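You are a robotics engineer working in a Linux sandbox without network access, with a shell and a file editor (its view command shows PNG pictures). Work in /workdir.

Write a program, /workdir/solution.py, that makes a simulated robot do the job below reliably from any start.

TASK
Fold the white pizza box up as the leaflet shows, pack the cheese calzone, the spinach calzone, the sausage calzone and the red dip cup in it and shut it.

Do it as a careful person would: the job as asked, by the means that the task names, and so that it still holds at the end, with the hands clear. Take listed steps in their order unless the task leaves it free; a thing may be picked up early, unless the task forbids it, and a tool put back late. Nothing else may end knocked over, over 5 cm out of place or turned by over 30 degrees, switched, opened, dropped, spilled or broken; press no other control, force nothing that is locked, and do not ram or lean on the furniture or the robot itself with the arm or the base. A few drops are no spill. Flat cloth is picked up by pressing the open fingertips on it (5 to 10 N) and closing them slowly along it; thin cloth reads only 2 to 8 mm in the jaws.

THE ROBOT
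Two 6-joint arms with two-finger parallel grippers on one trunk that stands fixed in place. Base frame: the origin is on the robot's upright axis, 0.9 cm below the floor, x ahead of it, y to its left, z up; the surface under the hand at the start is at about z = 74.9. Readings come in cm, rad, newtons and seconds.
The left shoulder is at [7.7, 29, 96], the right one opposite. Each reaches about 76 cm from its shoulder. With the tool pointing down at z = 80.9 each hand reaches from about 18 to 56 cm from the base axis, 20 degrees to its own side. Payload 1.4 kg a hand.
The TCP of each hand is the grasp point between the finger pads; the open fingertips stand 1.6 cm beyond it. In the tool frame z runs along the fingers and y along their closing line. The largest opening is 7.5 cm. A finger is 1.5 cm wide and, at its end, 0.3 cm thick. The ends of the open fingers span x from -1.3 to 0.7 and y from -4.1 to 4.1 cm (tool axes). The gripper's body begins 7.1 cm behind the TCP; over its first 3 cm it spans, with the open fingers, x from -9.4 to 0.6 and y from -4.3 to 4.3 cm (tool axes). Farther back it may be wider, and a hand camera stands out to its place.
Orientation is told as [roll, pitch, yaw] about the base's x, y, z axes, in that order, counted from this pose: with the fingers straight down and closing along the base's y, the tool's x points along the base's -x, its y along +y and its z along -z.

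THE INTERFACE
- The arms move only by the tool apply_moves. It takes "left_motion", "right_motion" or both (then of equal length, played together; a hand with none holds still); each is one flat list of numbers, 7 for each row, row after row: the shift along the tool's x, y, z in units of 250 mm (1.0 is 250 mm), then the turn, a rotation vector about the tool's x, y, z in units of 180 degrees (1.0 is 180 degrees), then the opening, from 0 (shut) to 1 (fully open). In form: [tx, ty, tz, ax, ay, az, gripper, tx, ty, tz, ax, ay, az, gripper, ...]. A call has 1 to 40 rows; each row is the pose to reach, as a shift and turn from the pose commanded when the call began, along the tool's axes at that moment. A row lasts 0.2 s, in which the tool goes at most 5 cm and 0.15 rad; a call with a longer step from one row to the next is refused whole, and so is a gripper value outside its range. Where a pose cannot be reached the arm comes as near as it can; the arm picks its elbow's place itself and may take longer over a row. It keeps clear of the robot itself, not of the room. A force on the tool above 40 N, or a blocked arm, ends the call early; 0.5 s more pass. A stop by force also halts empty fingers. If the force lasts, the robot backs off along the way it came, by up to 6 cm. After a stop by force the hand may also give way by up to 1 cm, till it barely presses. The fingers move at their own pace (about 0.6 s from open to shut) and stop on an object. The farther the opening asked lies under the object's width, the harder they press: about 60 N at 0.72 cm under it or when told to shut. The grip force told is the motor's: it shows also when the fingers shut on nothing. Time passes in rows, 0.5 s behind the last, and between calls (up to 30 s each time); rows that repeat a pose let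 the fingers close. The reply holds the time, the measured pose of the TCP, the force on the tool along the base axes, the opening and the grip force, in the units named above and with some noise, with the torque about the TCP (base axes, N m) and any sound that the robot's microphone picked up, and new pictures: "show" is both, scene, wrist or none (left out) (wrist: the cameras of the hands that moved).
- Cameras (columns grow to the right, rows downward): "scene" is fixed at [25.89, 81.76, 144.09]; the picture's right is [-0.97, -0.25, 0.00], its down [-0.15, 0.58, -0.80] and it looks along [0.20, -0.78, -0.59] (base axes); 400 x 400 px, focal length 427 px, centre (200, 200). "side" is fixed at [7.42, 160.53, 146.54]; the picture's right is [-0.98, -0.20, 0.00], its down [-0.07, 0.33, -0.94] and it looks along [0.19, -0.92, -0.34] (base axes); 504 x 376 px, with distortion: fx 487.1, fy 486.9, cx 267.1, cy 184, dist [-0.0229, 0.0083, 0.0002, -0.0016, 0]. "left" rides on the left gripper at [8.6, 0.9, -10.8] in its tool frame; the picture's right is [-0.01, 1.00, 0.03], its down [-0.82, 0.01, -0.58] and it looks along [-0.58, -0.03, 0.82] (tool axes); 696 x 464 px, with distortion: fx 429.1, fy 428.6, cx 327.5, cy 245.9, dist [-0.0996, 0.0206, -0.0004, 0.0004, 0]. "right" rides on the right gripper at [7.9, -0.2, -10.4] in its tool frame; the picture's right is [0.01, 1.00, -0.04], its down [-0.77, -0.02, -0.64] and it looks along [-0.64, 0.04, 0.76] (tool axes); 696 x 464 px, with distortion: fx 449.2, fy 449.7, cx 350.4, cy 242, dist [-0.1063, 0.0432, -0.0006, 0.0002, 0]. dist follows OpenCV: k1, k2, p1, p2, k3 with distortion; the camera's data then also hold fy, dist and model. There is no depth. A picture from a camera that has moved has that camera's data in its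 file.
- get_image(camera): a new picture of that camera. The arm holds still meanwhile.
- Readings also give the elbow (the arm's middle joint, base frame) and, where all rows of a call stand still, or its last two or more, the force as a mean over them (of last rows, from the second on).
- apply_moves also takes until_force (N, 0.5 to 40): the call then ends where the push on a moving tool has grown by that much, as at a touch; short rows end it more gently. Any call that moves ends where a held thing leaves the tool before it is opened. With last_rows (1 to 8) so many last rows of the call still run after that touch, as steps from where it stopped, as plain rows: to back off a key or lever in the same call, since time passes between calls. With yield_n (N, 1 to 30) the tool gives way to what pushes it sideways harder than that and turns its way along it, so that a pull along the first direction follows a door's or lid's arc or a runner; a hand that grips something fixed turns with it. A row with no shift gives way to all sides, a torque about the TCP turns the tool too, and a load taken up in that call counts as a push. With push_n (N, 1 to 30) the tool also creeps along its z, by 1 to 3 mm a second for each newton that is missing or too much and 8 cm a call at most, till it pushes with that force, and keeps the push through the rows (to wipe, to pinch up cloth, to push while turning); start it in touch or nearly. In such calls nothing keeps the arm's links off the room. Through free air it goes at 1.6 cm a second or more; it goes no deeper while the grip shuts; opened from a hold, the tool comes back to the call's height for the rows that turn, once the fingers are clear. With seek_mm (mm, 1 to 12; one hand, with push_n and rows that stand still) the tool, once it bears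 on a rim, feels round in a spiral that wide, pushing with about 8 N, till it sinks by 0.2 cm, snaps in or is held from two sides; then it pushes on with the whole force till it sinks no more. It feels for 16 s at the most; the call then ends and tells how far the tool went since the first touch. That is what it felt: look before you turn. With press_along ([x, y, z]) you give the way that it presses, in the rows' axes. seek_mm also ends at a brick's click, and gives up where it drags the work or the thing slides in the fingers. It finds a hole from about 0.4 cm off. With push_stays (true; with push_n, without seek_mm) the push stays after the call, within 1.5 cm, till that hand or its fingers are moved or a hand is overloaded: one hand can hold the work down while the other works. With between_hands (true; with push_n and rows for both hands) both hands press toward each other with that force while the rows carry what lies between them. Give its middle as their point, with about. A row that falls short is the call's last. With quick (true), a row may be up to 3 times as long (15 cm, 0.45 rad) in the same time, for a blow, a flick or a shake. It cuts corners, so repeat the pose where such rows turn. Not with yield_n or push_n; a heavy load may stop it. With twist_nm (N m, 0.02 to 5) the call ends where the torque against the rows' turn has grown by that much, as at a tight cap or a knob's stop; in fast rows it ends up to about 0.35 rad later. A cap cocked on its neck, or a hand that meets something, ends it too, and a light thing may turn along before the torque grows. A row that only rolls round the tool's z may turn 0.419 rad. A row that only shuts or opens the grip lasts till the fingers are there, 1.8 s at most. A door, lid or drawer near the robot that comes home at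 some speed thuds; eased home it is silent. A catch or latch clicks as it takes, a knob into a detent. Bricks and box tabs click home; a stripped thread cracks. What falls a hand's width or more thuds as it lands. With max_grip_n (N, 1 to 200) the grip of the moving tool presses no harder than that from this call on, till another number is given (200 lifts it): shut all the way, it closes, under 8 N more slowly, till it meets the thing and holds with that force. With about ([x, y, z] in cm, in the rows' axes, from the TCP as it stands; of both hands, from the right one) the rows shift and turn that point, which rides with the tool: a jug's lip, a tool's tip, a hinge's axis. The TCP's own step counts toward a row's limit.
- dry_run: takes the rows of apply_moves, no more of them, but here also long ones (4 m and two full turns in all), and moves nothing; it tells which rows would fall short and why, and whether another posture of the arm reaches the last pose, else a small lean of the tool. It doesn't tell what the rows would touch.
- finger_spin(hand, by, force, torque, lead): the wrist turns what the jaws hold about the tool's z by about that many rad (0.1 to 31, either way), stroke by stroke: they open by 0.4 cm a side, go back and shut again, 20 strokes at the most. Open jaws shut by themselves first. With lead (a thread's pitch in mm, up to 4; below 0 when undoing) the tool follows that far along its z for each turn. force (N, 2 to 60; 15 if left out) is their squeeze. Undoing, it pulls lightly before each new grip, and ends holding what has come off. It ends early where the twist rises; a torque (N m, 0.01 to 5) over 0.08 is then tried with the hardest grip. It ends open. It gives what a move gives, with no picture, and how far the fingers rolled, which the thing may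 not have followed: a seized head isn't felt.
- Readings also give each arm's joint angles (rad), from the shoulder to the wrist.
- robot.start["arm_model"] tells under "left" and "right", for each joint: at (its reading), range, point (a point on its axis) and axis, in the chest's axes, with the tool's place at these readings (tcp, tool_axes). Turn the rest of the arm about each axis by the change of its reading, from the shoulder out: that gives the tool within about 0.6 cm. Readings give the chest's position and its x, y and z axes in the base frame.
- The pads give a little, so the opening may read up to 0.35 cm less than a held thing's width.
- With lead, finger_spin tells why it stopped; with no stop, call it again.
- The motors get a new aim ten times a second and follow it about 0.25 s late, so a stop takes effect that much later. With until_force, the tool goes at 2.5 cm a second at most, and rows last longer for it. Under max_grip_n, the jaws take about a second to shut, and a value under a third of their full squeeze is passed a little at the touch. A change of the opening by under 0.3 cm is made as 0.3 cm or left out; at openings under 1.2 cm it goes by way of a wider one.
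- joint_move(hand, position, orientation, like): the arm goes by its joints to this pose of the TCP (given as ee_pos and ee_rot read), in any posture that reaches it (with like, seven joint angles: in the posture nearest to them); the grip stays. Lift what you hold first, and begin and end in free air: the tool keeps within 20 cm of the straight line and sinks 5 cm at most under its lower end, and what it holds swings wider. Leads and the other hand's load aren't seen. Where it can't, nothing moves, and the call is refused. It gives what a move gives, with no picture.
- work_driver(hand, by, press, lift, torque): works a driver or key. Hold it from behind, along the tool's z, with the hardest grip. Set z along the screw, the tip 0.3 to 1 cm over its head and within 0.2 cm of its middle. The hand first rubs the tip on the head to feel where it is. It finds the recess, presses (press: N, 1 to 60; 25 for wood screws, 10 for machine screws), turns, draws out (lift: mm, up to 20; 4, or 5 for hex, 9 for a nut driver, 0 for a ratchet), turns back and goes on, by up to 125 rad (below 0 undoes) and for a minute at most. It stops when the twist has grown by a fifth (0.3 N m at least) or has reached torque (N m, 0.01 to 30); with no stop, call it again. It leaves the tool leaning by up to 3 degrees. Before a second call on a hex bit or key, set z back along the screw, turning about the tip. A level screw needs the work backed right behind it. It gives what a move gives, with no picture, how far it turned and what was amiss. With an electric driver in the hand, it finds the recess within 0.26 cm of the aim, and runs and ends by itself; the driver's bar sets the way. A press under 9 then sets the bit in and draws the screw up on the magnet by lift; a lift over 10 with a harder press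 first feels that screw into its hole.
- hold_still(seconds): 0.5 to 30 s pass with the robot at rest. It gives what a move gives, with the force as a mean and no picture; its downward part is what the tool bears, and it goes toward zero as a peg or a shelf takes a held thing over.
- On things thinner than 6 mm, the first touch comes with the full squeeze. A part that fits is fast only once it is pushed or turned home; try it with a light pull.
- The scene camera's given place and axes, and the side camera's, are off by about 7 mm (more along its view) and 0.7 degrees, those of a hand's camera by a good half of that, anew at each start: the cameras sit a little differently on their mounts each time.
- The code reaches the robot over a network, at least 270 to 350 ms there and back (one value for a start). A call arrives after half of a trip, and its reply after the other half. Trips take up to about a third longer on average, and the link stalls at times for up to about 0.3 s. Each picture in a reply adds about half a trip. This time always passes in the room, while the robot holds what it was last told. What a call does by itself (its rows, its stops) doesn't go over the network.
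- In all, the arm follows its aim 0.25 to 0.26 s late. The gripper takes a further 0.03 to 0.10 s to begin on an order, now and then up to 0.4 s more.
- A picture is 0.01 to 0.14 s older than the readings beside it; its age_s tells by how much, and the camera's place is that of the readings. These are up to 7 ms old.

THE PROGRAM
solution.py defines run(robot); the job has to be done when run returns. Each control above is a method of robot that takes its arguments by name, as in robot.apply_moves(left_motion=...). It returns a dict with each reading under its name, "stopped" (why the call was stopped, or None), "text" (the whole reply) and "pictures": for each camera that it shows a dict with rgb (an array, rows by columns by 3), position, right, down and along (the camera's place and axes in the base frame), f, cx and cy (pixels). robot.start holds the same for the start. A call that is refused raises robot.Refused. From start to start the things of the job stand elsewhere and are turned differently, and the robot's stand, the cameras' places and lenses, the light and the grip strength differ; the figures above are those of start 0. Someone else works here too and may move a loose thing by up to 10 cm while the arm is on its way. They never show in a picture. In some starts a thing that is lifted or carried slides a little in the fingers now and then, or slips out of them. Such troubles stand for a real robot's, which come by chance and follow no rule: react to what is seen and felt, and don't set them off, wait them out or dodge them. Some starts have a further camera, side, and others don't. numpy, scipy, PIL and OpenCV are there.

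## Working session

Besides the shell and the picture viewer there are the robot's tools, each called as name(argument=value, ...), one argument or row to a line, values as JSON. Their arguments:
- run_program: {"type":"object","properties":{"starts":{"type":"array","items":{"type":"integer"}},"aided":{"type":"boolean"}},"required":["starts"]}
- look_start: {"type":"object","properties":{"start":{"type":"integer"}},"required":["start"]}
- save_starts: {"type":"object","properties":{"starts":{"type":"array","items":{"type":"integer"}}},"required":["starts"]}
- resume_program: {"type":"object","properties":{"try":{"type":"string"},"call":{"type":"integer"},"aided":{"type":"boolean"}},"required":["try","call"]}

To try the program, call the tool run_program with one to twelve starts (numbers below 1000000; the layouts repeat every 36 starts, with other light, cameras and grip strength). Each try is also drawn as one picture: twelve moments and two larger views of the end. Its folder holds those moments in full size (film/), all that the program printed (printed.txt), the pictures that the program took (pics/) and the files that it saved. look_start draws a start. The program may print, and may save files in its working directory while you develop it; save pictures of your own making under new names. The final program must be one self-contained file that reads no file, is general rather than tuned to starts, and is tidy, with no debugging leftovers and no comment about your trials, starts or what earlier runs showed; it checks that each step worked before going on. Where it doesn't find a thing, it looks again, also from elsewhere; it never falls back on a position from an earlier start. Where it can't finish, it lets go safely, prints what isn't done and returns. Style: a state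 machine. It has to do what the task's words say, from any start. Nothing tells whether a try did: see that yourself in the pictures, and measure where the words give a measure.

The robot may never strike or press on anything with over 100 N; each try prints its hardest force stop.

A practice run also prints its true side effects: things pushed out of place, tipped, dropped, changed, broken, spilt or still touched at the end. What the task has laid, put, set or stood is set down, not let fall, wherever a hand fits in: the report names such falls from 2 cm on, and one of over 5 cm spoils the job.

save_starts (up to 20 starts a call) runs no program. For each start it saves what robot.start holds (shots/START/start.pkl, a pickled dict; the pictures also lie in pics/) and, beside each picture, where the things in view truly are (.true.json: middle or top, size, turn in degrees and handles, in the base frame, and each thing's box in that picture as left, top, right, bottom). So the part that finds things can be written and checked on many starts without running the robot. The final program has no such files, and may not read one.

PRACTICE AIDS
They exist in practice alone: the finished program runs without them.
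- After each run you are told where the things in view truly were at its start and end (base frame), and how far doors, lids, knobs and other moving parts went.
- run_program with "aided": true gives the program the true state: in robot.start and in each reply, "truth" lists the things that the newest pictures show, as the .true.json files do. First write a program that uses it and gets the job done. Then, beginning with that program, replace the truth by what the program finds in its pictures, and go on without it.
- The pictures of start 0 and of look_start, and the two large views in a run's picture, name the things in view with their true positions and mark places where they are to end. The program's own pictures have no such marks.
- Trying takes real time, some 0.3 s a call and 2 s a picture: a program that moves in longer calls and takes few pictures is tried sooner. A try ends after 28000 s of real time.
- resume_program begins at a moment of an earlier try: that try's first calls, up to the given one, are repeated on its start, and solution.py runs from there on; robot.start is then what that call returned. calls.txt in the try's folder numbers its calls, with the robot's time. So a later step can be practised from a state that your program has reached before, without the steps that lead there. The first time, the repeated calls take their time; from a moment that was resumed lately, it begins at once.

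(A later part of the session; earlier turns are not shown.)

```bash
cd /workdir && cat dev/kin.py dev/cam.py dev/box.py dev/solid.py
```

```text
import numpy as np
from scipy.spatial.transform import Rotation as Rot

DOWN = np.diag([-1.0, 1.0, -1.0])
SIDE = {"left": 1.0, "right": -1.0}
X, Y, Z = np.eye(3)
TIP = np.array([0.1, 0.0, 1.5])
DEG = np.pi / 180


def unit(v):
    v = np.asarray(v, float)
    return v / np.linalg.norm(v)


def rot(v):
    """Rotation matrix of a rotation vector."""
    x, y, z = v
    a = np.sqrt(x * x + y * y + z * z)
    if a < 1e-12:
        return np.eye(3)
    k = np.array([[0, -z, y], [z, 0, -x], [-y, x, 0]]) / a
    return np.eye(3) + np.sin(a) * k + (1 - np.cos(a)) * (k @ k)


def rotvec(R):
    return Rot.from_matrix(R).as_rotvec()


def rz(a):
    return rot((0, 0, a))


def wrap(a):
    return (a + np.pi) % (2 * np.pi) - np.pi


def frame(R=None, p=(0, 0, 0)):
    T = np.eye(4)
    if R is not None:
        T[:3, :3] = R
    T[:3, 3] = p
    return T


def inv(T):
    return frame(T[:3, :3].T, -T[:3, :3].T @ T[:3, 3])


def apply(T, P):
    return np.asarray(P, float) @ T[:3, :3].T + T[:3, 3]


def pose_of(pos, rpy):
    return frame(Rot.from_euler("xyz", rpy).as_matrix() @ DOWN, pos)


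def rpy_of(T):
    return Rot.from_matrix(T[:3, :3] @ DOWN).as_euler("xyz")


def hinge(point, axis, angle):
    R = rot(np.asarray(axis, float) * angle)
    return frame(R, point - R @ point)


def shift(*p):
    return frame(None, p)


def between(A, B, t):
    return frame(A[:3, :3] @ rot(t * rotvec(A[:3, :3].T @ B[:3, :3])), A[:3, 3] + t * (B[:3, 3] - A[:3, 3]))


def apart(A, B):
    """Distance and angle between two poses."""
    return np.linalg.norm(A[:3, 3] - B[:3, 3]), np.arccos(np.clip((np.sum(A[:3, :3] * B[:3, :3]) - 1) / 2, -1, 1))


def cross(a, b):
    return np.array([a[1] * b[2] - a[2] * b[1], a[2] * b[0] - a[0] * b[2], a[0] * b[1] - a[1] * b[0]])


def aim(place, along, camera, point=TIP):
    """Tool pose that has its point at place, its fingers along one direction and its camera toward another."""
    z = unit(along)
    y = unit(cross(z, camera))
    R = np.array([cross(y, z), y, z]).T
    return frame(R, np.asarray(place, float) - R @ point)


class Chain:
    """Kinematics of one arm. Angles are kept as for the right arm; the left one's are mirrored."""

    UPPER, FORE, LINK = 26.4, np.array([24.5, 6.0]), 7.4
    WRIST = np.array([-4.4, 0.0, -16.63])
    FLANGE = np.array([[0.0, 0, 1], [0, 1, 0], [-1, 0, 0]])
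    LIVE = [0, 1, 3, 4, 5, 6]
    ZERO = np.array([0, 0, 0, 0, np.pi / 2, 0])

    def __init__(self, name, model):
        s = -SIDE[name]
        self.sign = np.array([s, 1, 1, 1, s, s])
        self.base = np.array([6.0, 30.0 * SIDE[name], 96.0])
        ends = self.sign * (np.array(model["range"])[self.LIVE].T - self.ZERO)
        self.low, self.high = ends.min(0), ends.max(0)

    def angles(self, reading):
        return self.sign * (np.array(reading)[self.LIVE] - self.ZERO)

    def reading(self, q):
        return np.insert(q * self.sign + self.ZERO, 2, 0.0)

    def joints(self, q):
        """Points on the six axes, the axes, and the tool's pose."""
        A = rz(q[0])
        y = A[:, 1]
        shoulder = self.base + 2.0 * A[:, 0]
        elbow = shoulder + self.UPPER * (A @ rot((0, q[1], 0)))[:, 2]
        B = A @ rot((0, q[1] + q[2] - np.pi / 2, 0))
        pitch = elbow + B @ (self.FORE[0], 0, self.FORE[1])
        C = B @ rot((0, q[3], 0))
        wrist = pitch + self.LINK * C[:, 0]
        D = C @ rz(-q[4])
        R = D @ rot((q[5], 0, 0)) @ self.FLANGE
        points = np.array([self.base, shoulder, elbow, pitch, wrist, wrist])
        return points, np.array([Z, y, y, y, -C[:, 2], D[:, 0]]), frame(R, wrist - R @ self.WRIST)

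    def fk(self, q):
        return self.joints(q)[2]

    def jacobian(self, q):
        P, A, T = self.joints(q)
        return np.vstack([np.cross(A, T[:3, 3] - P).T, A.T])

    def ik(self, T):
        """Joint angles for tool poses (.., 4, 4), and how far (rad) they stay inside their ranges."""
        R = T[..., :3, :3]
        x, y, z = np.moveaxis(T[..., :3, 3] + R @ self.WRIST - self.base, -1, 0)
        q0 = np.arctan2(y, x)
        M = R @ self.FLANGE.T
        c, s = np.cos(q0)[..., None], np.sin(q0)[..., None]
        ahead, aside = c * M[..., 0, :] + s * M[..., 1, :], c * M[..., 1, :] - s * M[..., 0, :]
        phi = np.arctan2(-M[..., 2, 0], ahead[..., 0])
        r = np.hypot(x, y) - 2.0 - self.LINK * np.cos(phi)
        h = z + self.LINK * np.sin(phi)
        fore = np.hypot(*self.FORE)
        c = (r * r + h * h - self.UPPER ** 2 - fore ** 2) / (2 * self.UPPER * fore)
        bend = np.arccos(np.clip(c, -1, 1))
        q1 = np.arctan2(r, h) - np.arctan2(fore * np.sin(bend), self.UPPER + fore * np.cos(bend))
        q2 = bend + np.arctan2(self.FORE[1], self.FORE[0])
        q = np.stack([q0, q1, q2, wrap(phi - q1 - q2 + np.pi / 2), -np.arcsin(np.clip(aside[..., 0], -1, 1)),
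                      np.arctan2(-aside[..., 2], aside[..., 1])], -1)
        straight = np.where(c < 1, bend - 0.3, 0.7 - c)
        return q, np.minimum(np.minimum(q - self.low, self.high - q).min(-1), straight)
import cv2


class Shot:
    """A picture with its lens and the camera's pose (columns: right, down, along)."""

    def __init__(self, pic):
        self.rgb = np.ascontiguousarray(pic["rgb"])
        self.K = np.array([[pic["f"], 0, pic["cx"] - 0.5], [0, pic.get("fy", pic["f"]), pic["cy"] - 0.5], [0, 0, 1]])
        self.dist = np.array(pic.get("dist", np.zeros(5)), float)
        u, _, vt = np.linalg.svd(np.array([pic["right"], pic["down"], pic["along"]], float).T)
        self.T = frame(u @ vt, pic["position"])
        self.size = np.array(self.rgb.shape[1::-1])
        self.grey = cv2.cvtColor(self.rgb, cv2.COLOR_RGB2GRAY).astype(np.float32)

    def pixels(self, C):
        """Pixels of points given in the camera's own frame; far outside for what is out of view."""
        z = np.maximum(C[..., 2], 1e-3)
        x, y = C[..., 0] / z, C[..., 1] / z
        k1, k2, p1, p2, k3 = self.dist
        r = np.minimum(x * x + y * y, 1.6)
        s = 1 + r * (k1 + r * (k2 + r * k3))
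        u = x * s + 2 * p1 * x * y + p2 * (r + 2 * x * x)
        v = y * s + p1 * (r + 2 * y * y) + 2 * p2 * x * y
        uv = np.stack([self.K[0, 0] * u + self.K[0, 2], self.K[1, 1] * v + self.K[1, 2]], -1)
        return np.where(C[..., 2:] > 0.5, np.clip(uv, -9e3, 9e3), -9e3)

    def project(self, P, T=None):
        return self.pixels(apply(inv(self.T if T is None else T), P))

    def rays(self, uv, T=None):
        xy = cv2.undistortPoints(np.asarray(uv, float).reshape(-1, 1, 2), self.K, self.dist)[:, 0]
        return np.c_[xy, np.ones(len(xy))] @ (self.T if T is None else T)[:3, :3].T

    def on_level(self, uv, z, T=None):
        T = self.T if T is None else T
        d = self.rays(uv, T)
        return T[:3, 3] + d * ((z - T[2, 3]) / np.minimum(d[:, 2], -1e-3))[:, None]

    def inside(self, uv, margin=2):
        return ((uv > margin) & (uv < self.size - 1 - margin)).all(-1)


def sample(image, uv):
    uv = np.asarray(uv, np.float32)
    return cv2.remap(image, uv[..., 0], uv[..., 1], cv2.INTER_LINEAR, borderMode=cv2.BORDER_REPLICATE)
CARD = 0.28


def both(half):
    """An outline that is symmetric in x, from its half at x > 0 (listed by rising y)."""
    return half + [(-x, y) for x, y in half[::-1]]


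def _panels():
    """name: (parent, point on the crease, crease axis, outline), all on the flat blank."""
    P = {
        "base": (None, (0, 0), (1, 0), both([(10.16, -10.66), (10.16, 10.66)])),
        "front": ("base", (0, -10.66), (-1, 0), both([(10.3, -15.97), (10.3, -10.66)])),
        "rim": ("front", (0, -15.97), (-1, 0), both([(10.0, -16.65), (10.0, -15.97)])),
        "inner": ("rim", (0, -16.65), (-1, 0), both([(4.0, -21.92), (4.15, -22.2), (7.25, -22.2),
                                                     (7.4, -21.92), (9.7, -21.92), (9.95, -16.65)])),
        "back": ("base", (0, 10.66), (1, 0), both([(10.16, 10.66), (10.16, 15.96)])),
        "lid": ("back", (0, 15.96), (1, 0), both([(9.7, 15.96), (9.7, 36.26)])),
        "flap": ("lid", (0, 36.26), (1, 0), both([(9.15, 36.26), (7.95, 40.72)])),
    }
    side = [(10.16, -10.32), (15.48, -10.32), (15.48, 10.32), (10.16, 10.32)]
    ear = [(10.45, 10.32), (15.28, 10.32), (15.28, 14.35), (14.25, 16.3), (10.45, 16.3)]
    wing = [(9.7, 16.7), (10.6, 16.85), (11.5, 17.35), (12.4, 18.3), (13.25, 19.6), (14.12, 21.45),
            (14.12, 33.9), (9.7, 35.45)]
    for s, tag in ((1, "+"), (-1, "-")):
        P["side" + tag] = ("base", (10.16 * s, 0), (0, -s), [(x * s, y) for x, y in side][::s])
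        P["wing" + tag] = ("lid", (9.7 * s, 0), (0, -s), [(x * s, y) for x, y in wing][::s])
        for e, end in ((1, "back ear"), (-1, "front ear")):
            P[end + tag] = ("side" + tag, (0, 10.32 * e), (e, 0), [(x * s, y * e) for x, y in ear][::s * e])
    return {n: (a, np.r_[p, 0.0], np.r_[d, 0.0], np.array(o)) for n, (a, p, d, o) in P.items()}


PANELS = _panels()
SLOTS = [np.array([(3.8, -10.25), (7.4, -10.25), (7.4, -9.8), (3.8, -9.8)]) - (dx, 0) for dx in (0, 11.2)]


def unfold(angles):
    """Pose of each panel (flat blank -> box frame) for these crease angles, in degrees."""
    T = {}
    for name, (parent, point, axis, _) in PANELS.items():
        T[name] = T[parent] @ hinge(point, axis, np.radians(angles.get(name, 0.0))) if parent else np.eye(4)
    return T


def within(outline, P):
    """Which of the points P (.., 2) lie inside the outline."""
    x, y = P[..., 0], P[..., 1]
    hit = np.zeros(x.shape, bool)
    for (ax, ay), (bx, by) in zip(outline, np.roll(outline, -1, 0)):
        if ay != by:
            hit ^= ((ay > y) != (by > y)) & (x < ax + (y - ay) * (bx - ax) / (by - ay))
    return hit


def rim_points(outline, step, inset=0.35):
    """Points along an anticlockwise outline, with their outward normals."""
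    P, N = [], []
    for a, b in zip(outline, np.roll(outline, -1, 0)):
        length = np.linalg.norm(b - a)
        if length > 2 * inset:
            t = (b - a) / length
            for s in np.linspace(inset, length - inset, max(1, int(length / step))):
                P.append(a + t * s)
                N.append((t[1], -t[0]))
    return np.array(P), np.array(N)


def crease(name, angles={}):
    """Frame on a panel's crease, in the box frame: x runs on from the parent panel, y along the crease."""
    parent, point, axis, _ = PANELS[name]
    return unfold(angles)[parent] @ frame(np.array([cross(Z, axis), -axis, Z]).T, point)


def bent(degrees):
    """The turn of a panel about its crease, in the crease's frame."""
    return frame(rot((0, -degrees * DEG, 0)))


def depth_of(name):
    """How far a panel reaches from its crease."""
    _, point, axis, outline = PANELS[name]
    return ((outline - point[:2]) @ cross(Z, axis)[:2]).max()


def box_blocks(B, angles):
    return {n: (B @ T, np.r_[PANELS[n][3].min(0), -CARD / 2], np.r_[PANELS[n][3].max(0), CARD / 2])
            for n, T in unfold(angles).items()}
from scipy.spatial.distance import cdist


def _finger():
    """Spheres (x, y outward from the pad, z, radius) that fill one finger."""
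    S = []
    for z, back, thick in ((1.3, -0.4, 0.3), (0.8, -0.8, 0.34), (0.1, -1.3, 0.45), (-0.8, -2.2, 0.65), (-1.9, -3.3, 0.9),
                           (-3.2, -4.9, 1.3), (-4.6, -7.5, 1.7), (-6.0, -9.4, 2.2)):
        r = thick / 2
        S += [(x, r, z, r) for x in np.linspace(0.7 - r, back + r, int((0.7 - back) / (1.4 * thick)) + 2)]
    return np.array(S)


FINGER = _finger()
PALM = np.array([(-4.4, 0, z, 3.0) for z in (-11.0, -13.5, -16.0, -18.5)]
                + [(x, y, -8.1, 1.2) for x in (-8.3, -5.7, -3.1, -0.5) for y in (-3.3, -1.1, 1.1, 3.3)]
                + [(x, 0, -12.3, 0.7) for x in (0.0, 2.0, 4.0, 6.0)] + [(8.8, 0, -11.6, 2.0), (-8.3, 0, -10, 1.5)])


def hand_spheres(width):
    """Spheres of the whole hand in the tool frame, the fingers first."""
    one = FINGER + (0, width / 2, 0, 0)
    return np.vstack([one, one * (1, -1, 1, 1), PALM])


def arm_spheres(chain, q, width):
    """Spheres of the hand, the upper arm, the forearm and the wrist, in the base frame."""
    P, A, T = chain.joints(q)
    hand = hand_spheres(width)
    knee = P[2] + rot(A[1] * -1.33) @ unit(P[3] - P[2]) * 6.0
    t = np.linspace(0, 1, 7)[:, None]
    links = np.vstack([P[1] + t[1:] * (P[2] - P[1]), knee + t * (P[3] - knee),
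                       P[4] - A[4] * 6.5, P[3] - A[4] * 3.0 + 0.3 * (P[4] - P[3])])
    radii = np.r_[[4.0] * 6, 4.0, [3.4] * 5, 3.8, 3.6, 3.0]
    return np.vstack([np.c_[apply(T, hand[:, :3]), hand[:, 3]], np.c_[links, radii]])


BULK = np.r_[np.tile(FINGER[:, 2] < -2.5, 2), np.ones(len(PALM) + 15, bool)]


def gap_between(A, B):
    return (cdist(A[:, :3], B[:, :3]) - A[:, 3:] - B[:, 3]).min()


class Blocks:
    """Obstacles as turned blocks, each given as (pose, low corner, high corner)."""

    def __init__(self, blocks):
        self.R = np.array([T[:3, :3] for T, _, _ in blocks])
        self.middle = np.array([apply(T, np.add(a, b) / 2) for T, a, b in blocks])[:, None]
        self.half = np.array([np.subtract(b, a) / 2 for _, a, b in blocks])[:, None]

    def gaps(self, S):
        """Distance of every sphere from every block."""
        d = np.abs((S[:, :3] - self.middle) @ self.R) - self.half
        return np.linalg.norm(np.maximum(d, 0), axis=-1) + np.minimum(d.max(-1), 0) - S[:, 3]

    def gap(self, S):
        return self.gaps(S).min()


TRUNK = [(np.eye(4), (-8, -44, 80), (16.5, 44, 86.8)), (np.eye(4), (-8, -7, 0), (8, 7, 81)),
         (np.eye(4), (-3, -3, 80), (3, 3, 200))]
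```

```bash
cd /workdir && cat dev/arm.py dev/cell0.py dev/ops0.py dev/e5.py dev/log.py
```

```text
class Fault(Exception):
    """A step did not go as planned."""


class Arm:
    """Moves one arm. Poses are true ones; the motors' friction and the reading's error are allowed for."""

    DEAD = np.array([0.003, 0.026, 0.018, 0.020, 0.018, 0.013])
    STIFF = np.array([80.0, 80, 80, 15, 10, 10])

    def __init__(self, cell, name):
        self.cell, self.name = cell, name
        self.chain = Chain(name, cell.robot.start["arm_model"][name])
        self.err = Errors(self.chain)
        self.mount = None
        self.update(cell.robot.start)
        self.grip = self.width / 7.5
        self.restart()

    def restart(self):
        self.cmd, self.goal = self.read.copy(), self.q.copy()
        self.way, self.trim, self.load = np.zeros(6), np.zeros(6), np.zeros(6)

    def update(self, reply):
        if self.name + "_ee_pos" in reply:
            self.read = pose_of(reply[self.name + "_ee_pos"], reply[self.name + "_ee_rot"])
            self.q = self.chain.ik(self.read)[0]
            self.width = reply[self.name + "_grip_width"]
            self.squeeze = reply[self.name + "_gripper_force"]
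            self.force = np.array(reply[self.name + "_contact_force"])

    @property
    def other(self):
        return self.cell.arms["left" if self.name == "right" else "right"]

    def pose(self):
        return self.err.true(self.read)

    def spheres(self):
        return arm_spheres(self.chain, self.chain.ik(self.pose())[0], self.width)

    def aims(self, Q, push=(0, 0, 0), spot=TIP):
        """Poses to command for these joint angles, so that the tool's spot pushes with that force."""
        out, before = [], self.load
        for k, q in enumerate(Q):
            self.way = np.clip(self.way + (q - self.goal) / 0.003, -1, 1)
            self.goal = q
            full = np.r_[push, cross(self.chain.fk(q)[:3, :3] @ spot, push)]
            self.load = before + (full - before) * min(1, (k + 1) / min(len(Q), 3))
            strain = self.chain.jacobian(q).T @ self.load / 100 / self.STIFF
            T = self.chain.fk(q + self.way * self.DEAD + self.trim + strain)
            last = out[-1] if out else self.cmd
            d, a = apart(last, T)
            n = int(max(d / 4.8, a / 0.145)) + 1
            out += [between(last, T, (i + 1) / n) for i in range(n)]
        return out

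    def send(self, aims, width=None, hold=1, **options):
        """Plays the aims. The opening goes to width (cm), or through a list of widths."""
        aims = aims + [aims[-1] if aims else self.cmd] * hold
        grips = np.atleast_1d(self.grip if width is None else np.divide(width, 7.5))
        grips = np.interp(np.arange(len(aims)), np.linspace(0, max(len(aims) - hold - 1, 1), len(grips)), grips)
        show = options.pop("show", "none")
        for k in range(0, len(aims), 40):
            rows = []
            for T, self.grip in zip(aims[k:k + 40], grips[k:]):
                D = inv(self.cmd) @ T
                rows += [*(D[:3, 3] / 25), *(rotvec(D[:3, :3]) / np.pi), self.grip]
            reply = self.cell.call("apply_moves", **{self.name + "_motion": [float(v) for v in rows]},
                                   show=show if k + 40 >= len(aims) else "none", **options)
            self.cmd = T
            if reply["stopped"] or "out of reach" in reply["text"]:
                self.restart()
                raise Fault(f"{self.name} arm: " + (reply["stopped"] or reply["text"].split("out of reach")[1][:150]))
        return reply

    def line(self, poses, step=1.5, turn=0.1, push=(0, 0, 0), spot=TIP, **options):
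        """Straight lines through the poses."""
        path, A = [], self.chain.fk(self.goal)
        for T in np.reshape(poses, (-1, 4, 4)):
            B = self.err.read(T)
            d, a = apart(A, B)
            n = int(max(d / step, a / turn) - 1e-6) + 1
            path += [between(A, B, (i + 1) / n) for i in range(n)]
            A = B
        Q, room = self.chain.ik(np.array(path))
        if room.min() < 0.0:
            raise Fault(f"{self.name} arm: the way is out of its range {Q[room.argmin()].round(2)}")
        return self.send(self.aims(Q, push, spot), **options)

    def jaws(self, width, rows=3, **options):
        return self.send([], width, rows, **options)

    def settle(self, within=0.12, tries=3):
        """Takes out what the arm has stayed short of its goal."""
        for _ in range(tries):
            d, a = apart(self.read, self.chain.fk(self.goal))
            if d < within and a < 0.015:
                break
            short = self.goal - self.q
            self.trim = self.trim + short * (np.abs(short) > 0.0015)
            self.way = np.where(np.abs(short) > 0.003, np.sign(short), self.way)
            self.send(self.aims([self.goal]))

    def go(self, T, width=None, **options):
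        """Goes to a pose through free air."""
        end, room = self.chain.ik(self.err.read(T))
        if room < 0:
            raise Fault(f"{self.name} arm: the pose is out of its range {end.round(2)}")
        gap = self.cell.gauge(self, max(self.width, width or 0))
        self.trim = np.zeros(6)
        Q = [q for a, b in self.route(self.goal, end, gap) for q in self.steps(a, b, 3.4, 0.115)]
        return self.send(self.aims(Q), width, **options)

    def steps(self, a, b, step, turn):
        T = [self.chain.fk(a + (b - a) * t) for t in np.linspace(0, 1, 5)]
        d, w = np.max([apart(A, B) for A, B in zip(T, T[1:])], 0) * 4
        n = int(max(d / step, w / turn)) + 1
        return [a + (b - a) * (i + 1) / n for i in range(n)]

    def route(self, start, end, gap):
        """Legs in joint space that keep clear of everything; the ends may lie closer than the rest."""
        ends = [(self.chain.fk(q), min(gap(q) - 0.3, 2.5)) for q in (start, end)]

        def free(q):
            T = self.chain.fk(q)
            return gap(q) > min([2.5] + [g + 0.2 * apart(T, E)[0] for E, g in ends])

        def clear(a, b):
            Q = self.steps(a, b, 1.5, 0.08)
            return all(free(q) for q in Q[len(Q) // 2::4] + Q)

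        def raised(q, T):
            ways = [T @ shift(0, 0, -back) for back in (0, 4)]
            Q, room = self.chain.ik(np.array([shift(0, 0, up) @ A for up in (5, 10) for A in ways]))
            return [p for p in Q[room > 0.05] if clear(q, p)]

        if clear(start, end):
            return [(start, end)]
        trees = [[[q]] + [[q, p] for p in raised(q, T)] for q, (T, _) in zip((start, end), ends)]
        for a in trees[0]:
            for b in trees[1]:
                if clear(a[-1], b[-1]):
                    return list(zip(a + b[::-1], (a + b[::-1])[1:]))
        rng = np.random.default_rng(0)
        for k in range(1500):
            target = np.clip(start + (end - start) * rng.random() + rng.normal(0, 0.6, 6),
                             self.chain.low + 0.1, self.chain.high - 0.1)
            joined = []
            for tree in trees[::1 if k % 2 else -1]:
                near = min(tree, key=lambda p: np.linalg.norm(p[-1] - target))
                if not joined:
                    target = near[-1] + (target - near[-1]) * min(1, 0.7 / np.linalg.norm(target - near[-1]))
                if self.chain.ik(self.chain.fk(target))[1] < 0.05 or not clear(near[-1], target):
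                    break
                tree.append(near + [target])
                joined.append(tree)
            if len(joined) == 2:
                nodes, legs = trees[0][-1] + trees[1][-1][-2::-1], []
                while len(nodes) > 1:
                    far = next(j for j in range(len(nodes) - 1, 0, -1) if j == 1 or clear(nodes[0], nodes[j]))
                    legs.append((nodes[0], nodes[far]))
                    nodes = nodes[far:]
                return legs
        raise Fault(f"{self.name} arm: no free way")
NAMES = {'right side': 'side+', 'left side': 'side-', 'front wall': 'front', 'wall top': 'rim', 'inner wall': 'inner', 'back wall': 'back', 'lid': 'lid', 'lid flap': 'flap',
         'right lid wing': 'wing+', 'left lid wing': 'wing-', 'right front ear': 'front ear+', 'left front ear': 'front ear-', 'right back ear': 'back ear+', 'left back ear': 'back ear-'}
import itertools


class Cell:
    def __init__(s, robot):
        s.robot = robot; s.ang = {}; s.B = None; s.things = {}; s.truth(robot.start)
        s.arms = {n: Arm(s, n) for n in SIDE}; s.L = s.arms['left']; s.R = s.arms['right']
        s.table = s.B[2, 3] - CARD / 2
    def truth(s, o):
        T = {t['name']: t for t in o.get('truth', [])}; s.seen = {}
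        for k, v in NAMES.items():
            if 'white pizza box ' + k in T: s.seen[v] = s.ang[v] = T['white pizza box ' + k]['now']
        for n, t in T.items():
            if 'pizza' not in n and 'size' in t: s.things[n] = (frame(rz(t['yaw'] * DEG), t['centre']), -np.array(t['size']) / 2, np.array(t['size']) / 2)
        b = T.get('white pizza box')
        if b:
            s.b = b; a = np.radians(b['yaw']); ax = [np.angle(complex(*T['white pizza box ' + k]['pivot'][:2]) - complex(*b['centre'][:2])) - o for k, o in (('back wall', np.pi / 2), ('front wall', -np.pi / 2), ('right side', 0), ('left side', np.pi)) if 'white pizza box ' + k in T]
            if ax: a += np.mean(wrap(np.array(ax) - a)) * len(ax) / (len(ax) + 1)
            s.B = frame(rz(a), [*b['centre'][:2], (b['centre'][2] + sum(b['foot_top_z'])) / 3 if s.B is None else s.B[2, 3]])
    def call(s, name, **kw):
        o = getattr(s.robot, name)(**kw); s.truth(o); s.o = o
        for a in s.arms.values(): a.update(o)
        for l in o['text'].split('\n'):
            if 'sound' in l or 'hear' in l or 'click' in l: print('   ##', l)
        return o
    def say(s, tag, *arms, pt=TIP, only=None):
        print(f'[{s.robot.n}]', tag, *s.b['centre'], s.b['yaw'], s.b['tilt'], '|', *[f'{k}={v:.0f}' for k, v in sorted(s.seen.items()) if abs(v) > 1.5 and (only is None or k in only)],
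              *[f'| {a.name[0]} {apply(inv(s.B) @ a.pose(), pt).round(1)} F{(s.B[:3,:3].T@a.force).round(0)} w{a.width}' for a in arms])
    def fixed(s):
        return TRUNK + list(s.things.values())
    def gauge(s, arm, width):
        blocks = Blocks(s.fixed() + list(box_blocks(s.B, s.ang).values())); other = arm.other.spheres()
        def gap(q):
            S = arm_spheres(arm.chain, q, width)
            return min(blocks.gap(S), (S[:, 2] - S[:, 3]).min() - s.table, gap_between(S[BULK], other[BULK]) - .5, gap_between(S[-17:-16], S[-15:-3]))
        return gap
    def choose(s, options, width=3.0, hands=SIDE, B=None):
        """options: {key: poses in the box frame}. Returns the best (arm, key)."""
        keys = list(options); P = (s.B if B is None else B) @ np.array([options[k] for k in keys]); blocks = Blocks(s.fixed()); found = []
        for h in hands:
            Q, room = s.arms[h].chain.ik(P); room = np.where(np.abs(np.diff(Q, axis=1)).max((1, 2)) < 2, room.min(1), -1)
            found += [(min(room[i] / .35, 1) - .003 * np.abs(k[0]), h, k, Q[i]) for i, k in enumerate(keys) if room[i] > .03]
        best = (0, None, None)
        for top, h, k, Q in sorted(found, key=lambda f: -f[0]):
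            if top <= best[0]: break
            S = np.vstack([arm_spheres(s.arms[h].chain, q, width)[BULK] for q in Q])
            v = min(top, (blocks.gap(S) - 1) / 2.5, ((S[:, 2] - S[:, 3]).min() - s.table - .4) / 1.2)
            if v > best[0]: best = (v, s.arms[h], k)
        if best[1] is None: raise Fault('no way')
        print('choose', round(best[0], 2), best[1].name, best[2])
        return best[1:]
    def look(s, a, o=None):
        sh = Shot((o or s.call('get_image', camera=a.name))['pictures'][a.name]); M = inv(a.read) @ sh.T
        if a.width > 7.3 and a.mount is None: a.mount = mount_shift(sh, M)
        if a.mount is None: print('no mount'); return
        M = shift(*a.mount) @ M
        C, n, m = fit_flat(sh, inv(s.B) @ a.pose() @ M)
        true = s.B @ C @ inv(M)
        print('look', a.name, n, round(m, 2), (true[:3, 3] - a.pose()[:3, 3]).round(2), np.degrees(rotvec(true[:3, :3] @ a.pose()[:3, :3].T)).round(1))
        if n > 80 and m < .5: a.err.add_pose(a.read, true)
    def park(s, a):
        a.go(pose_of([27, 44 * SIDE[a.name], 97], [0, -.15, .5 * SIDE[a.name]]), 7.5)
    def at(s, *a):
        return s.B @ aim(*a)
    def dump(s):
        import pickle
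        pickle.dump(({n: {k: v for k, v in a.__dict__.items() if k not in ('cell', 'chain', 'err')} | {'data': a.err.data, 'alpha': a.err.alpha} for n, a in s.arms.items()}, s.ang, s.things, s.B, s.b), open(f'state{s.robot.n}.pkl', 'wb'))
        print('dump', s.robot.n)
    def load(s, blob):
        import pickle, base64
        A, s.ang, s.things, s.B, s.b = pickle.loads(base64.b64decode(blob))
        for n, d in A.items():
            a = s.arms[n]; a.err.data = d.pop('data'); a.err.alpha = d.pop('alpha'); a.__dict__.update(d)
def upright(fore, flip):
    """Tool orientation in a crease's frame: closing across the crease, leaning along it."""
    return aim((0, 0, 0), (0, np.tan(fore * DEG), -1), (0, flip, 0))[:3, :3]


def corner(R, y):
    return np.array([.55 if R[2, 0] < 0 else -.35, y, 1.45])


def fold(W, name, top, hands=SIDE, us=(0,-3,3), F=17, G=8, roll=45, test=None):
    C = crease(name, W.ang); D = depth_of(name) - (.28 if name == 'inner' else 0); w = min(7.5, D + 2.3); inside = w - D - .65
    def pinch_pose(fore, flip, u, w, lean=3.5):
        R = rot((0, lean * DEG, 0)) @ upright(fore, flip); spot = corner(R, -np.sign(R[0, 1]) * (w / 2 + .1))
        return frame(R, (-inside, u, CARD / 2) - R @ spot), spot
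    def grip_pose(fore, flip, u, a, r=2.6):
        R = upright(fore, flip)
        return bent(a - 90) @ frame(R, (0, u, r) - R @ corner(R, 0))
    opts = {}
    for k in itertools.product(range(-40, 41, 10), (1, -1), us):
        T = pinch_pose(*k, w)[0]
        opts[k] = [C @ P for P in [shift(0, 0, 4) @ T] + [hinge(np.array([-inside, 0, 0]), -Y, a * DEG) @ T for a in (0, roll / 2, roll)] + [grip_pose(*k, a) for a in (top, 90)] + [grip_pose(*k, 90, 7)]]
    A, k = W.choose(opts, 5, hands); T, spot = pinch_pose(*k, w)
    H = W.B @ C
    A.go(H @ shift(0, 0, 4) @ T, w, max_grip_n=200); A.settle()
    A.line([H @ shift(0, 0, 1) @ T, H @ T, H @ shift(0, 0, -.4) @ T], step=.8)
    A.goal = A.q.copy(); A.trim *= 0; A.send(A.aims([A.goal] * 3, (0, 0, -F), spot * [1, .3, 1])); f = A.force[2]
    A.jaws(D - 1.8, 3, max_grip_n=G); w0 = A.width
    spot = pinch_pose(*k, A.width)[1]; T0 = A.pose(); c = apply(T0, spot); A.goal = A.q.copy(); n = int(roll * DEG / .08) + 1
    A.line([hinge(c, -H[:3, 1], roll * DEG * (i + 1) / n) @ T0 for i in range(n)], push=(0, 0, -F), spot=spot)
    print('pinch', name, 'f', f, A.force[2], 'w', w0, A.width, 'peak', W.ang[name], W.ang['rim'] if name == 'inner' else '')
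    ok = A.squeeze > 2
    # where the crease now lies, judged by the inner fingertip
    slid = (apply(inv(H), c)[0] + w0 - D) ; H = H @ shift(slid, 0, 0)
    A.line(shift(0, 0, 1.2) @ A.pose(), width=7.5, max_grip_n=200, hold=2)
    if not ok:
        A.line(shift(0, 0, 4) @ A.pose(), show='wrist'); return False
    mid = D * .45
    A.line([H @ shift(mid, 0, 0) @ grip_pose(*k, 90, 2.5), H @ shift(mid, 0, 0) @ grip_pose(*k, 90, .75)], step=1); W.say('over', A)
    A.jaws(0, 3, max_grip_n=12); W.say('jam', A)
    A.line(H @ grip_pose(*k, 90, D - 2.4), step=.4, hold=2); W.say('lifted', A)
    A.jaws(0, 2, max_grip_n=30)
    def turn(a, b, **kw): A.line([H @ grip_pose(*k, t, D - 2.4) for t in np.linspace(a, b, int(abs(b - a) / 7) + 2)[1:]], turn=.15, **kw)
    if test: a = test(A, turn)
    else:
        turn(90, top); W.say('top', A); a = top - 40; turn(top, a)
    A.jaws(3, 2, max_grip_n=200); A.line(H @ grip_pose(*k, a, D + 3), show='wrist'); W.say('folded ' + name)
    return True
def main(robot):
    W=Cell(robot); L,R=W.L,W.R
    W.things['leaflet']=(frame(rz(.15),[78,8,75]),(-12,-22,0),(12,22,27))
    W.park(R)
    for p,al,x in (([3,-3,16],[0,0.1,-1],[1,-.4,0]),([6,-10,11],[-.1,.2,-1],[.6,-1,0]),([12,-3,8],[.1,.36,-1],[0,-1,0])):
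        W.look(L,L.go(W.at(p,al,x),show='wrist'))
    N='side+'
    def test(A,turn):
        a=90
        for top,wait in ((90,0),(90,30),(110,0),(125,0),(140,0),(140,30)):
            turn(a,top); peak=W.ang[N]
            if wait: W.call('hold_still',seconds=wait)
            a=top-36; turn(top,a); A.jaws(4,4); print('  ==>',top,wait,'peak',peak,'rest',W.ang[N]); A.jaws(0,4)
        return a
    for _ in range(3):
        if fold(W,N,140,hands=['left'],test=test): break
    W.dump()
import pickle as _pk, cv2 as _cv, time as _time


class Logged:
    """Development only: records every call and reply."""
    def __init__(s, robot):
        s._r = robot; s.start = robot.start; s.Refused = robot.Refused; s.log = []; s.n = 0; s.tag = ''
        s._add('start', {}, robot.start)
    def _add(s, name, kw, o):
        d = {k: v for k, v in o.items() if k not in ('pictures',)}
        d['pictures'] = {}
        for c, p in (o.get('pictures') or {}).items():
            p = dict(p); p['png'] = _cv.imencode('.jpg', p.pop('rgb')[:, :, ::-1], [_cv.IMWRITE_JPEG_QUALITY, 98, _cv.IMWRITE_JPEG_SAMPLING_FACTOR, _cv.IMWRITE_JPEG_SAMPLING_FACTOR_444])[1]; d['pictures'][c] = p
        s.log.append(dict(n=s.n, call=name, kw=kw, out=d, tag=s.tag))
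    def note(s, **kw): s.log[-1].setdefault('note', {}).update(kw)
    def save(s): _pk.dump(s.log, open('log.pkl', 'wb'))
    def __getattr__(s, name):
        f = getattr(s._r, name)
        def g(**kw):
            o = f(**kw); s.n += 1; s._add(name, kw, o); return o
        return g


def run(robot):
    import traceback
    r = Logged(robot)
    t = _time.process_time()
    try:
        main(r)
    except Exception:
        print(*[l for l in traceback.format_exc().split("\n") if l.strip(" ~^")][-9:],sep="\n")
    r.save()
    print('calls', r.n, 'cpu', round(_time.process_time() - t, 1))
```

```bash
cd /workdir && cat dev/see0.py tmp/chk.py tmp/f.py tools/util.py tools/mont.py; ./lp; cat runs/018_start17/calls.txt | tail -8 | cut -c1-250; ls runs/018_start17 runs/018_start17/*/ start0/pics
```

```text
CORNER = np.array([0.7, 0.0, 1.35])


def flat_edges():
    P, N = [], []
    for n, (_, _, _, o) in PANELS.items():
        p, m = rim_points(o, 0.5)
        ok = ~np.any([within(v[3], p + 0.9 * m) for v in PANELS.values()], 0)
        P.append(p[ok]); N.append(m[ok])
    for o in SLOTS:
        p, m = rim_points(o, 0.4); P.append(p); N.append(-m)
    P, N = np.vstack(P), np.vstack(N)
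    return np.c_[P, np.full(len(P), CARD / 2)], np.c_[N, np.zeros(len(P))]


def fit_flat(sh, C, rs=(45, 30, 20, 12, 6, 4, 3)):
    from scipy.optimize import least_squares
    P0, N = flat_edges()
    g = cv2.GaussianBlur(sh.grey, (0, 0), 0.8)
    for r in rs:
        P = P0.copy()
        P[((C[:3, 3] - P) * N).sum(1) > 0, 2] *= EDGE_SIDE
        uv = sh.project(P, C); t = sh.project(P + 0.1 * np.cross(Z, N), C) - uv; n = np.c_[t[:, 1], -t[:, 0]]; n /= np.linalg.norm(n, axis=1)[:, None] + 1e-9
        n *= np.sign(((sh.project(P + 0.1 * N, C) - uv) * n).sum(1))[:, None]
        s = np.arange(-r - 3, r + 3.1, 0.5)
        S = uv[:, None] + n[:, None] * s[None, :, None]
        v = sample(g, S); d = (v[:, :-4] - v[:, 4:])[:, 4:-4]; ss = s[6:-6]
        d = d * (v[:, 12:] > 50) * (v[:, :-12] > 150) * sh.inside(S[:, 6:-6], 4)
        k = d.argmax(1); ok = (d.max(1) > 15) & sh.inside(uv, 5)
        w = np.exp(-(np.arange(len(ss))[None] - k[:, None]) ** 2 / 18) * np.maximum(d, 0) ** 2
        tgt = uv + n * ((w * ss).sum(1) / (w.sum(1) + 1e-9))[:, None]
        if ok.sum() < 30: return C, 0, 9
        f = lambda x: np.r_[((sh.project(P[ok], C @ frame(rot(x[:3]), x[3:])) - tgt[ok]) * n[ok]).sum(1), x[3:] * (2 if r > 10 else .2)]
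        o = least_squares(f, np.zeros(6), loss='cauchy', f_scale=max(r / 8, .7), x_scale=[.03] * 3 + [1] * 3)
        C = C @ frame(rot(o.x[:3]), o.x[3:])
    e = np.abs(o.fun[:-3])
    return C, (e < 1.5).sum(), np.median(e)
EDGE_SIDE = 1


def find_tip(sh, M, p):
    C = inv(M)
    c = sh.pixels(apply(C, p)); d = unit(sh.pixels(apply(C, p + np.array([0.4, 0, .6]))) - c); n = np.array([-d[1], d[0]])
    a, b = np.meshgrid(np.arange(-60, 40, .5), np.arange(-45, 45, .5), indexing='ij')
    g = sample(sh.grey, c + a[..., None] * d + b[..., None] * n)
    dark = np.median(g[:10][g[:10] <= np.percentile(g[:10], 25)]); bright = np.median(g[-60:])
    if bright < dark + 50: return None
    m = cv2.morphologyEx((g < (dark + bright) / 2).astype(np.uint8), cv2.MORPH_OPEN, np.ones((5, 5), np.uint8))
    k, lab = cv2.connectedComponents(m)
    if not lab[0].any(): return None
    m = lab == np.bincount(lab[0][lab[0] > 0]).argmax()
    top = np.nonzero(m.any(1))[0].max()
    if top > 190 or m[top - 8].sum() > 34: return None
    return c + (a[top, 0] + .25) * d + (-45 + np.nonzero(m[top - 4])[0].mean() * .5) * n


def mount_shift(sh, M):
    from scipy.optimize import least_squares
    P = CORNER + [[0, 3.85, 0], [0, -3.85, 0]]
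    u = [find_tip(sh, M, p) for p in P]
    if u[0] is None or u[1] is None: return None
    o = least_squares(lambda x: (sh.pixels(apply(inv(M), P + x)) - u).ravel(), np.zeros(3))
    return -o.x if np.abs(o.fun).max() < 3 else None


class Errors:
    """True tool pose against the one read, learnt from measurements (a Gaussian process)."""
    def __init__(s, chain):
        s.c = chain; s.data = []; s.alpha = None
    def basis(s, T):
        J = s.c.jacobian(s.c.ik(T)[0]); R = T[:3, :3]; O = np.zeros((3, 3)); I = np.eye(3)
        return np.hstack([J * np.r_[0, 0, 0, 1, 1, 1][:, None] * .04, J * .008, np.r_[R, O] * .2, np.r_[I, O] * .5, np.r_[O, R] * .01])
    def kernel(s, Ta, Ba, Tb, Bb):
        d = np.sum((Ta[:3, 3] - Tb[:3, 3]) ** 2) / 20 ** 2 + np.sum((Ta[:3, :3] - Tb[:3, :3]) ** 2) / 2 / 1.0 ** 2
        return Ba @ Bb.T + np.exp(-d / 2) * np.diag(np.r_[[.3] * 3, [.008] * 3] ** 2)
    def add(s, T, H, y, sd):
        s.data.append((T, s.basis(T), H, y, sd))
        K = np.block([[a[2] @ s.kernel(a[0], a[1], b[0], b[1]) @ b[2].T for b in s.data] for a in s.data])
        s.alpha = np.linalg.solve(K + np.diag(np.concatenate([d[4] for d in s.data]) ** 2), np.concatenate([d[3] for d in s.data]))
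    def add_pose(s, T, true):
        s.add(T, np.eye(6), np.r_[true[:3, 3] - T[:3, 3], rotvec(true[:3, :3] @ T[:3, :3].T)], np.r_[[.1] * 3, [.004] * 3])
    def twist(s, T):
        if not s.data: return np.zeros(6)
        B = s.basis(T)
        return np.hstack([s.kernel(T, B, d[0], d[1]) @ d[2].T for d in s.data]) @ s.alpha
    def true(s, T):
        e = s.twist(T)
        return frame(rot(e[3:]) @ T[:3, :3], T[:3, 3] + e[:3])
    def read(s, T):
        e = s.twist(T)
        return frame(rot(-e[3:]) @ T[:3, :3], T[:3, 3] - e[:3])


import sys,time; sys.path.insert(0,'/workdir/tools')
from util import *
for f in 'kin cam box solid see0 arm cell0 ops0'.split(): exec(open(f'/workdir/dev/{f}.py').read())
s=start(0); CH={n:Chain(n,s['arm_model'][n]) for n in SIDE}
TR=Blocks(TRUNK)
def okay(hand,T,w=3,table=74.9):
    q,m=CH[hand].ik(T)
    if m<.08: return 'J'
    S=arm_spheres(CH[hand],q,w)[BULK]
    return 'B' if TR.gap(S)<1.2 else 'T' if (S[:,2]-S[:,3]).min()-table<.7 else '.'
exec(open('/workdir/tmp/chk.py').read())
d,a,b=sys.argv[1],int(sys.argv[2]),int(sys.argv[3]); h=sys.argv[4] if len(sys.argv)>4 else 'left'
L=pickle.load(open(glob.glob(f'runs/{d}*')[0]+'/log.pkl','rb'))
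for e in L[a:b]:
    o=e['out']
    if h+'_ee_pos' in o: print(e['n'],len(e['kw'].get(h+'_motion',[]))//7,o['clock'],o[h+'_ee_pos'],o[h+'_contact_force'],o[h+'_ft_torque'],o[h+'_grip_width'],CH[h].angles(o[h+'_joint angles']).round(2))
import json,glob,pickle,numpy as np,cv2
np.set_printoptions(precision=3,suppress=True,linewidth=200)
def truth(i):
    T={}
    for f in glob.glob(f'/workdir/shots/{i}/pics/*.true.json'):
        for t in json.load(open(f))['things']: T[t['name']]=t
    return T
def start(i): return pickle.load(open(f'/workdir/shots/{i}/start.pkl','rb'))
def loadpic(f):
    c=json.load(open(f[:-4]+'.json'))
    for k in ('position','right','down','along','dist'):
        if k in c: c[k]=np.array(c[k],float)
    c['rgb']=cv2.imread(f)[:,:,::-1].copy()
    return c
def proj(c,P):
    P=np.asarray(P,float)-c['position']
    z=P@c['along']; x=P@c['right']/z; y=P@c['down']/z
    if 'dist' in c:
        k1,k2,p1,p2,k3=c['dist']; r=x*x+y*y; s=1+k1*r+k2*r*r+k3*r**3
        x,y=x*s+2*p1*x*y+p2*(r+2*x*x),y*s+p1*(r+2*y*y)+2*p2*x*y
    return np.stack([c['f']*x+c['cx'],c.get('fy',c['f'])*y+c['cy']],-1)
def Rz(a): return np.array([[np.cos(a),-np.sin(a),0],[np.sin(a),np.cos(a),0],[0,0,1]])
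def rect(c,centre,yaw,s=20,xr=(-20,20),yr=(-26,45)):
    X,Y=np.meshgrid(np.arange(xr[0],xr[1],1/s),np.arange(yr[0],yr[1],1/s),indexing='ij')
    P=np.stack([X,Y,0*X],-1)@Rz(yaw).T+centre
    uv=proj(c,P).astype(np.float32)
    return cv2.remap(c['rgb'][:,:,::-1].copy(),uv[...,0]-0.5,uv[...,1]-0.5,cv2.INTER_CUBIC)
def loadlog(d):
    L=pickle.load(open(d+'/log.pkl','rb'))
    for e in L:
        for p in e['out']['pictures'].values():
            p['rgb']=cv2.imdecode(p.pop('png'),1)[:,:,::-1].copy()
    return L
def lastrun(k=1):
    return sorted(glob.glob('/workdir/runs/*'),key=lambda s:int(s.split('/')[-1].split('_')[0]))[-k]
import sys, cv2, numpy as np
def mont(files, out, cols, scale=1.0, labels=None):
    ims=[cv2.imread(f) if isinstance(f,str) else f for f in files]
    ims=[cv2.resize(i,None,fx=scale,fy=scale,interpolation=cv2.INTER_AREA if scale<1 else cv2.INTER_CUBIC) for i in ims]
    h=max(i.shape[0] for i in ims); w=max(i.shape[1] for i in ims)
    rows=(len(ims)+cols-1)//cols
    M=np.zeros((rows*h,cols*w,3),np.uint8)
    for k,i in enumerate(ims):
        r,c=divmod(k,cols)
        M[r*h:r*h+i.shape[0],c*w:c*w+i.shape[1]]=i
        t=labels[k] if labels else (files[k][-28:] if isinstance(files[k],str) else '')
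        cv2.putText(M,t,(c*w+3,r*h+13),cv2.FONT_HERSHEY_SIMPLEX,0.45,(0,0,0),3)
        cv2.putText(M,t,(c*w+3,r*h+13),cv2.FONT_HERSHEY_SIMPLEX,0.45,(0,255,255),1)
    cv2.imwrite(out,M)
if __name__=='__main__':
    mont(sys.argv[4:],sys.argv[1],int(sys.argv[2]),float(sys.argv[3]))
/workdir/runs/018_start17
look left 145 0.15 [ 0.07 -0.31 -0.16] [-0.3 -2.9 -2.4]
look left 225 0.15 [-0.11 -0.28  0.22] [ 0.3 -0.3 -0.2]
look left 153 0.18 [ 0.13 -0.25 -0.11] [-0.2 -0.4  0.6]
choose 0.7 left (40, -1, 0)
  File "solution.py", line 763, in main
    if fold(W,N,140,hands=['left'],test=test): break
  File "solution.py", line 727, in fold
    A.line([hinge(c, -H[:3, 1], roll * DEG * (i + 1) / n) @ T0 for i in range(n)], push=(0, 0, -F), spot=spot)
  File "solution.py", line 543, in line
    return self.send(self.aims(Q, push, spot), **options)
  File "solution.py", line 528, in send
    raise Fault(f"{self.name} arm: " + (reply["stopped"] or reply["text"].split("out of reach")[1][:150]))
<run_path>.Fault: left arm: stopped in row 3 (left hand): the force on the tool passed its limit at 40 N (the readings are from after the stop); the commanded pose is now
calls 12 cpu 0.4
5 12.2 s apply_moves
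6 13.4 s apply_moves
7 14.6 s apply_moves
8 15.8 s apply_moves
9 18.3 s apply_moves
10 19.9 s apply_moves
11 26.1 s apply_moves
12 27.5 s apply_moves
runs/018_start17:
calls.txt
film
film.png
log.pkl
pics
printed.txt
solution.py

runs/018_start17/film/:
00_0s.png
01_0s.png
02_5s.png
03_5s.png
04_12s.png
05_12s.png
06_18s.png
07_18s.png
08_26s.png
09_26s.png
10_28s.png
11_28s.png

runs/018_start17/pics/:
000_left.json
000_left.png
000_right.json
000_right.png
000_scene.json
000_scene.png
000_side.json
000_side.png
002_left.json
002_left.png
004_left.json
004_left.png
005_left.json
005_left.png

start0/pics:
000_left.json
000_left.png
000_right.json
000_right.png
000_scene.json
000_scene.png
000_side.json
000_side.png
```

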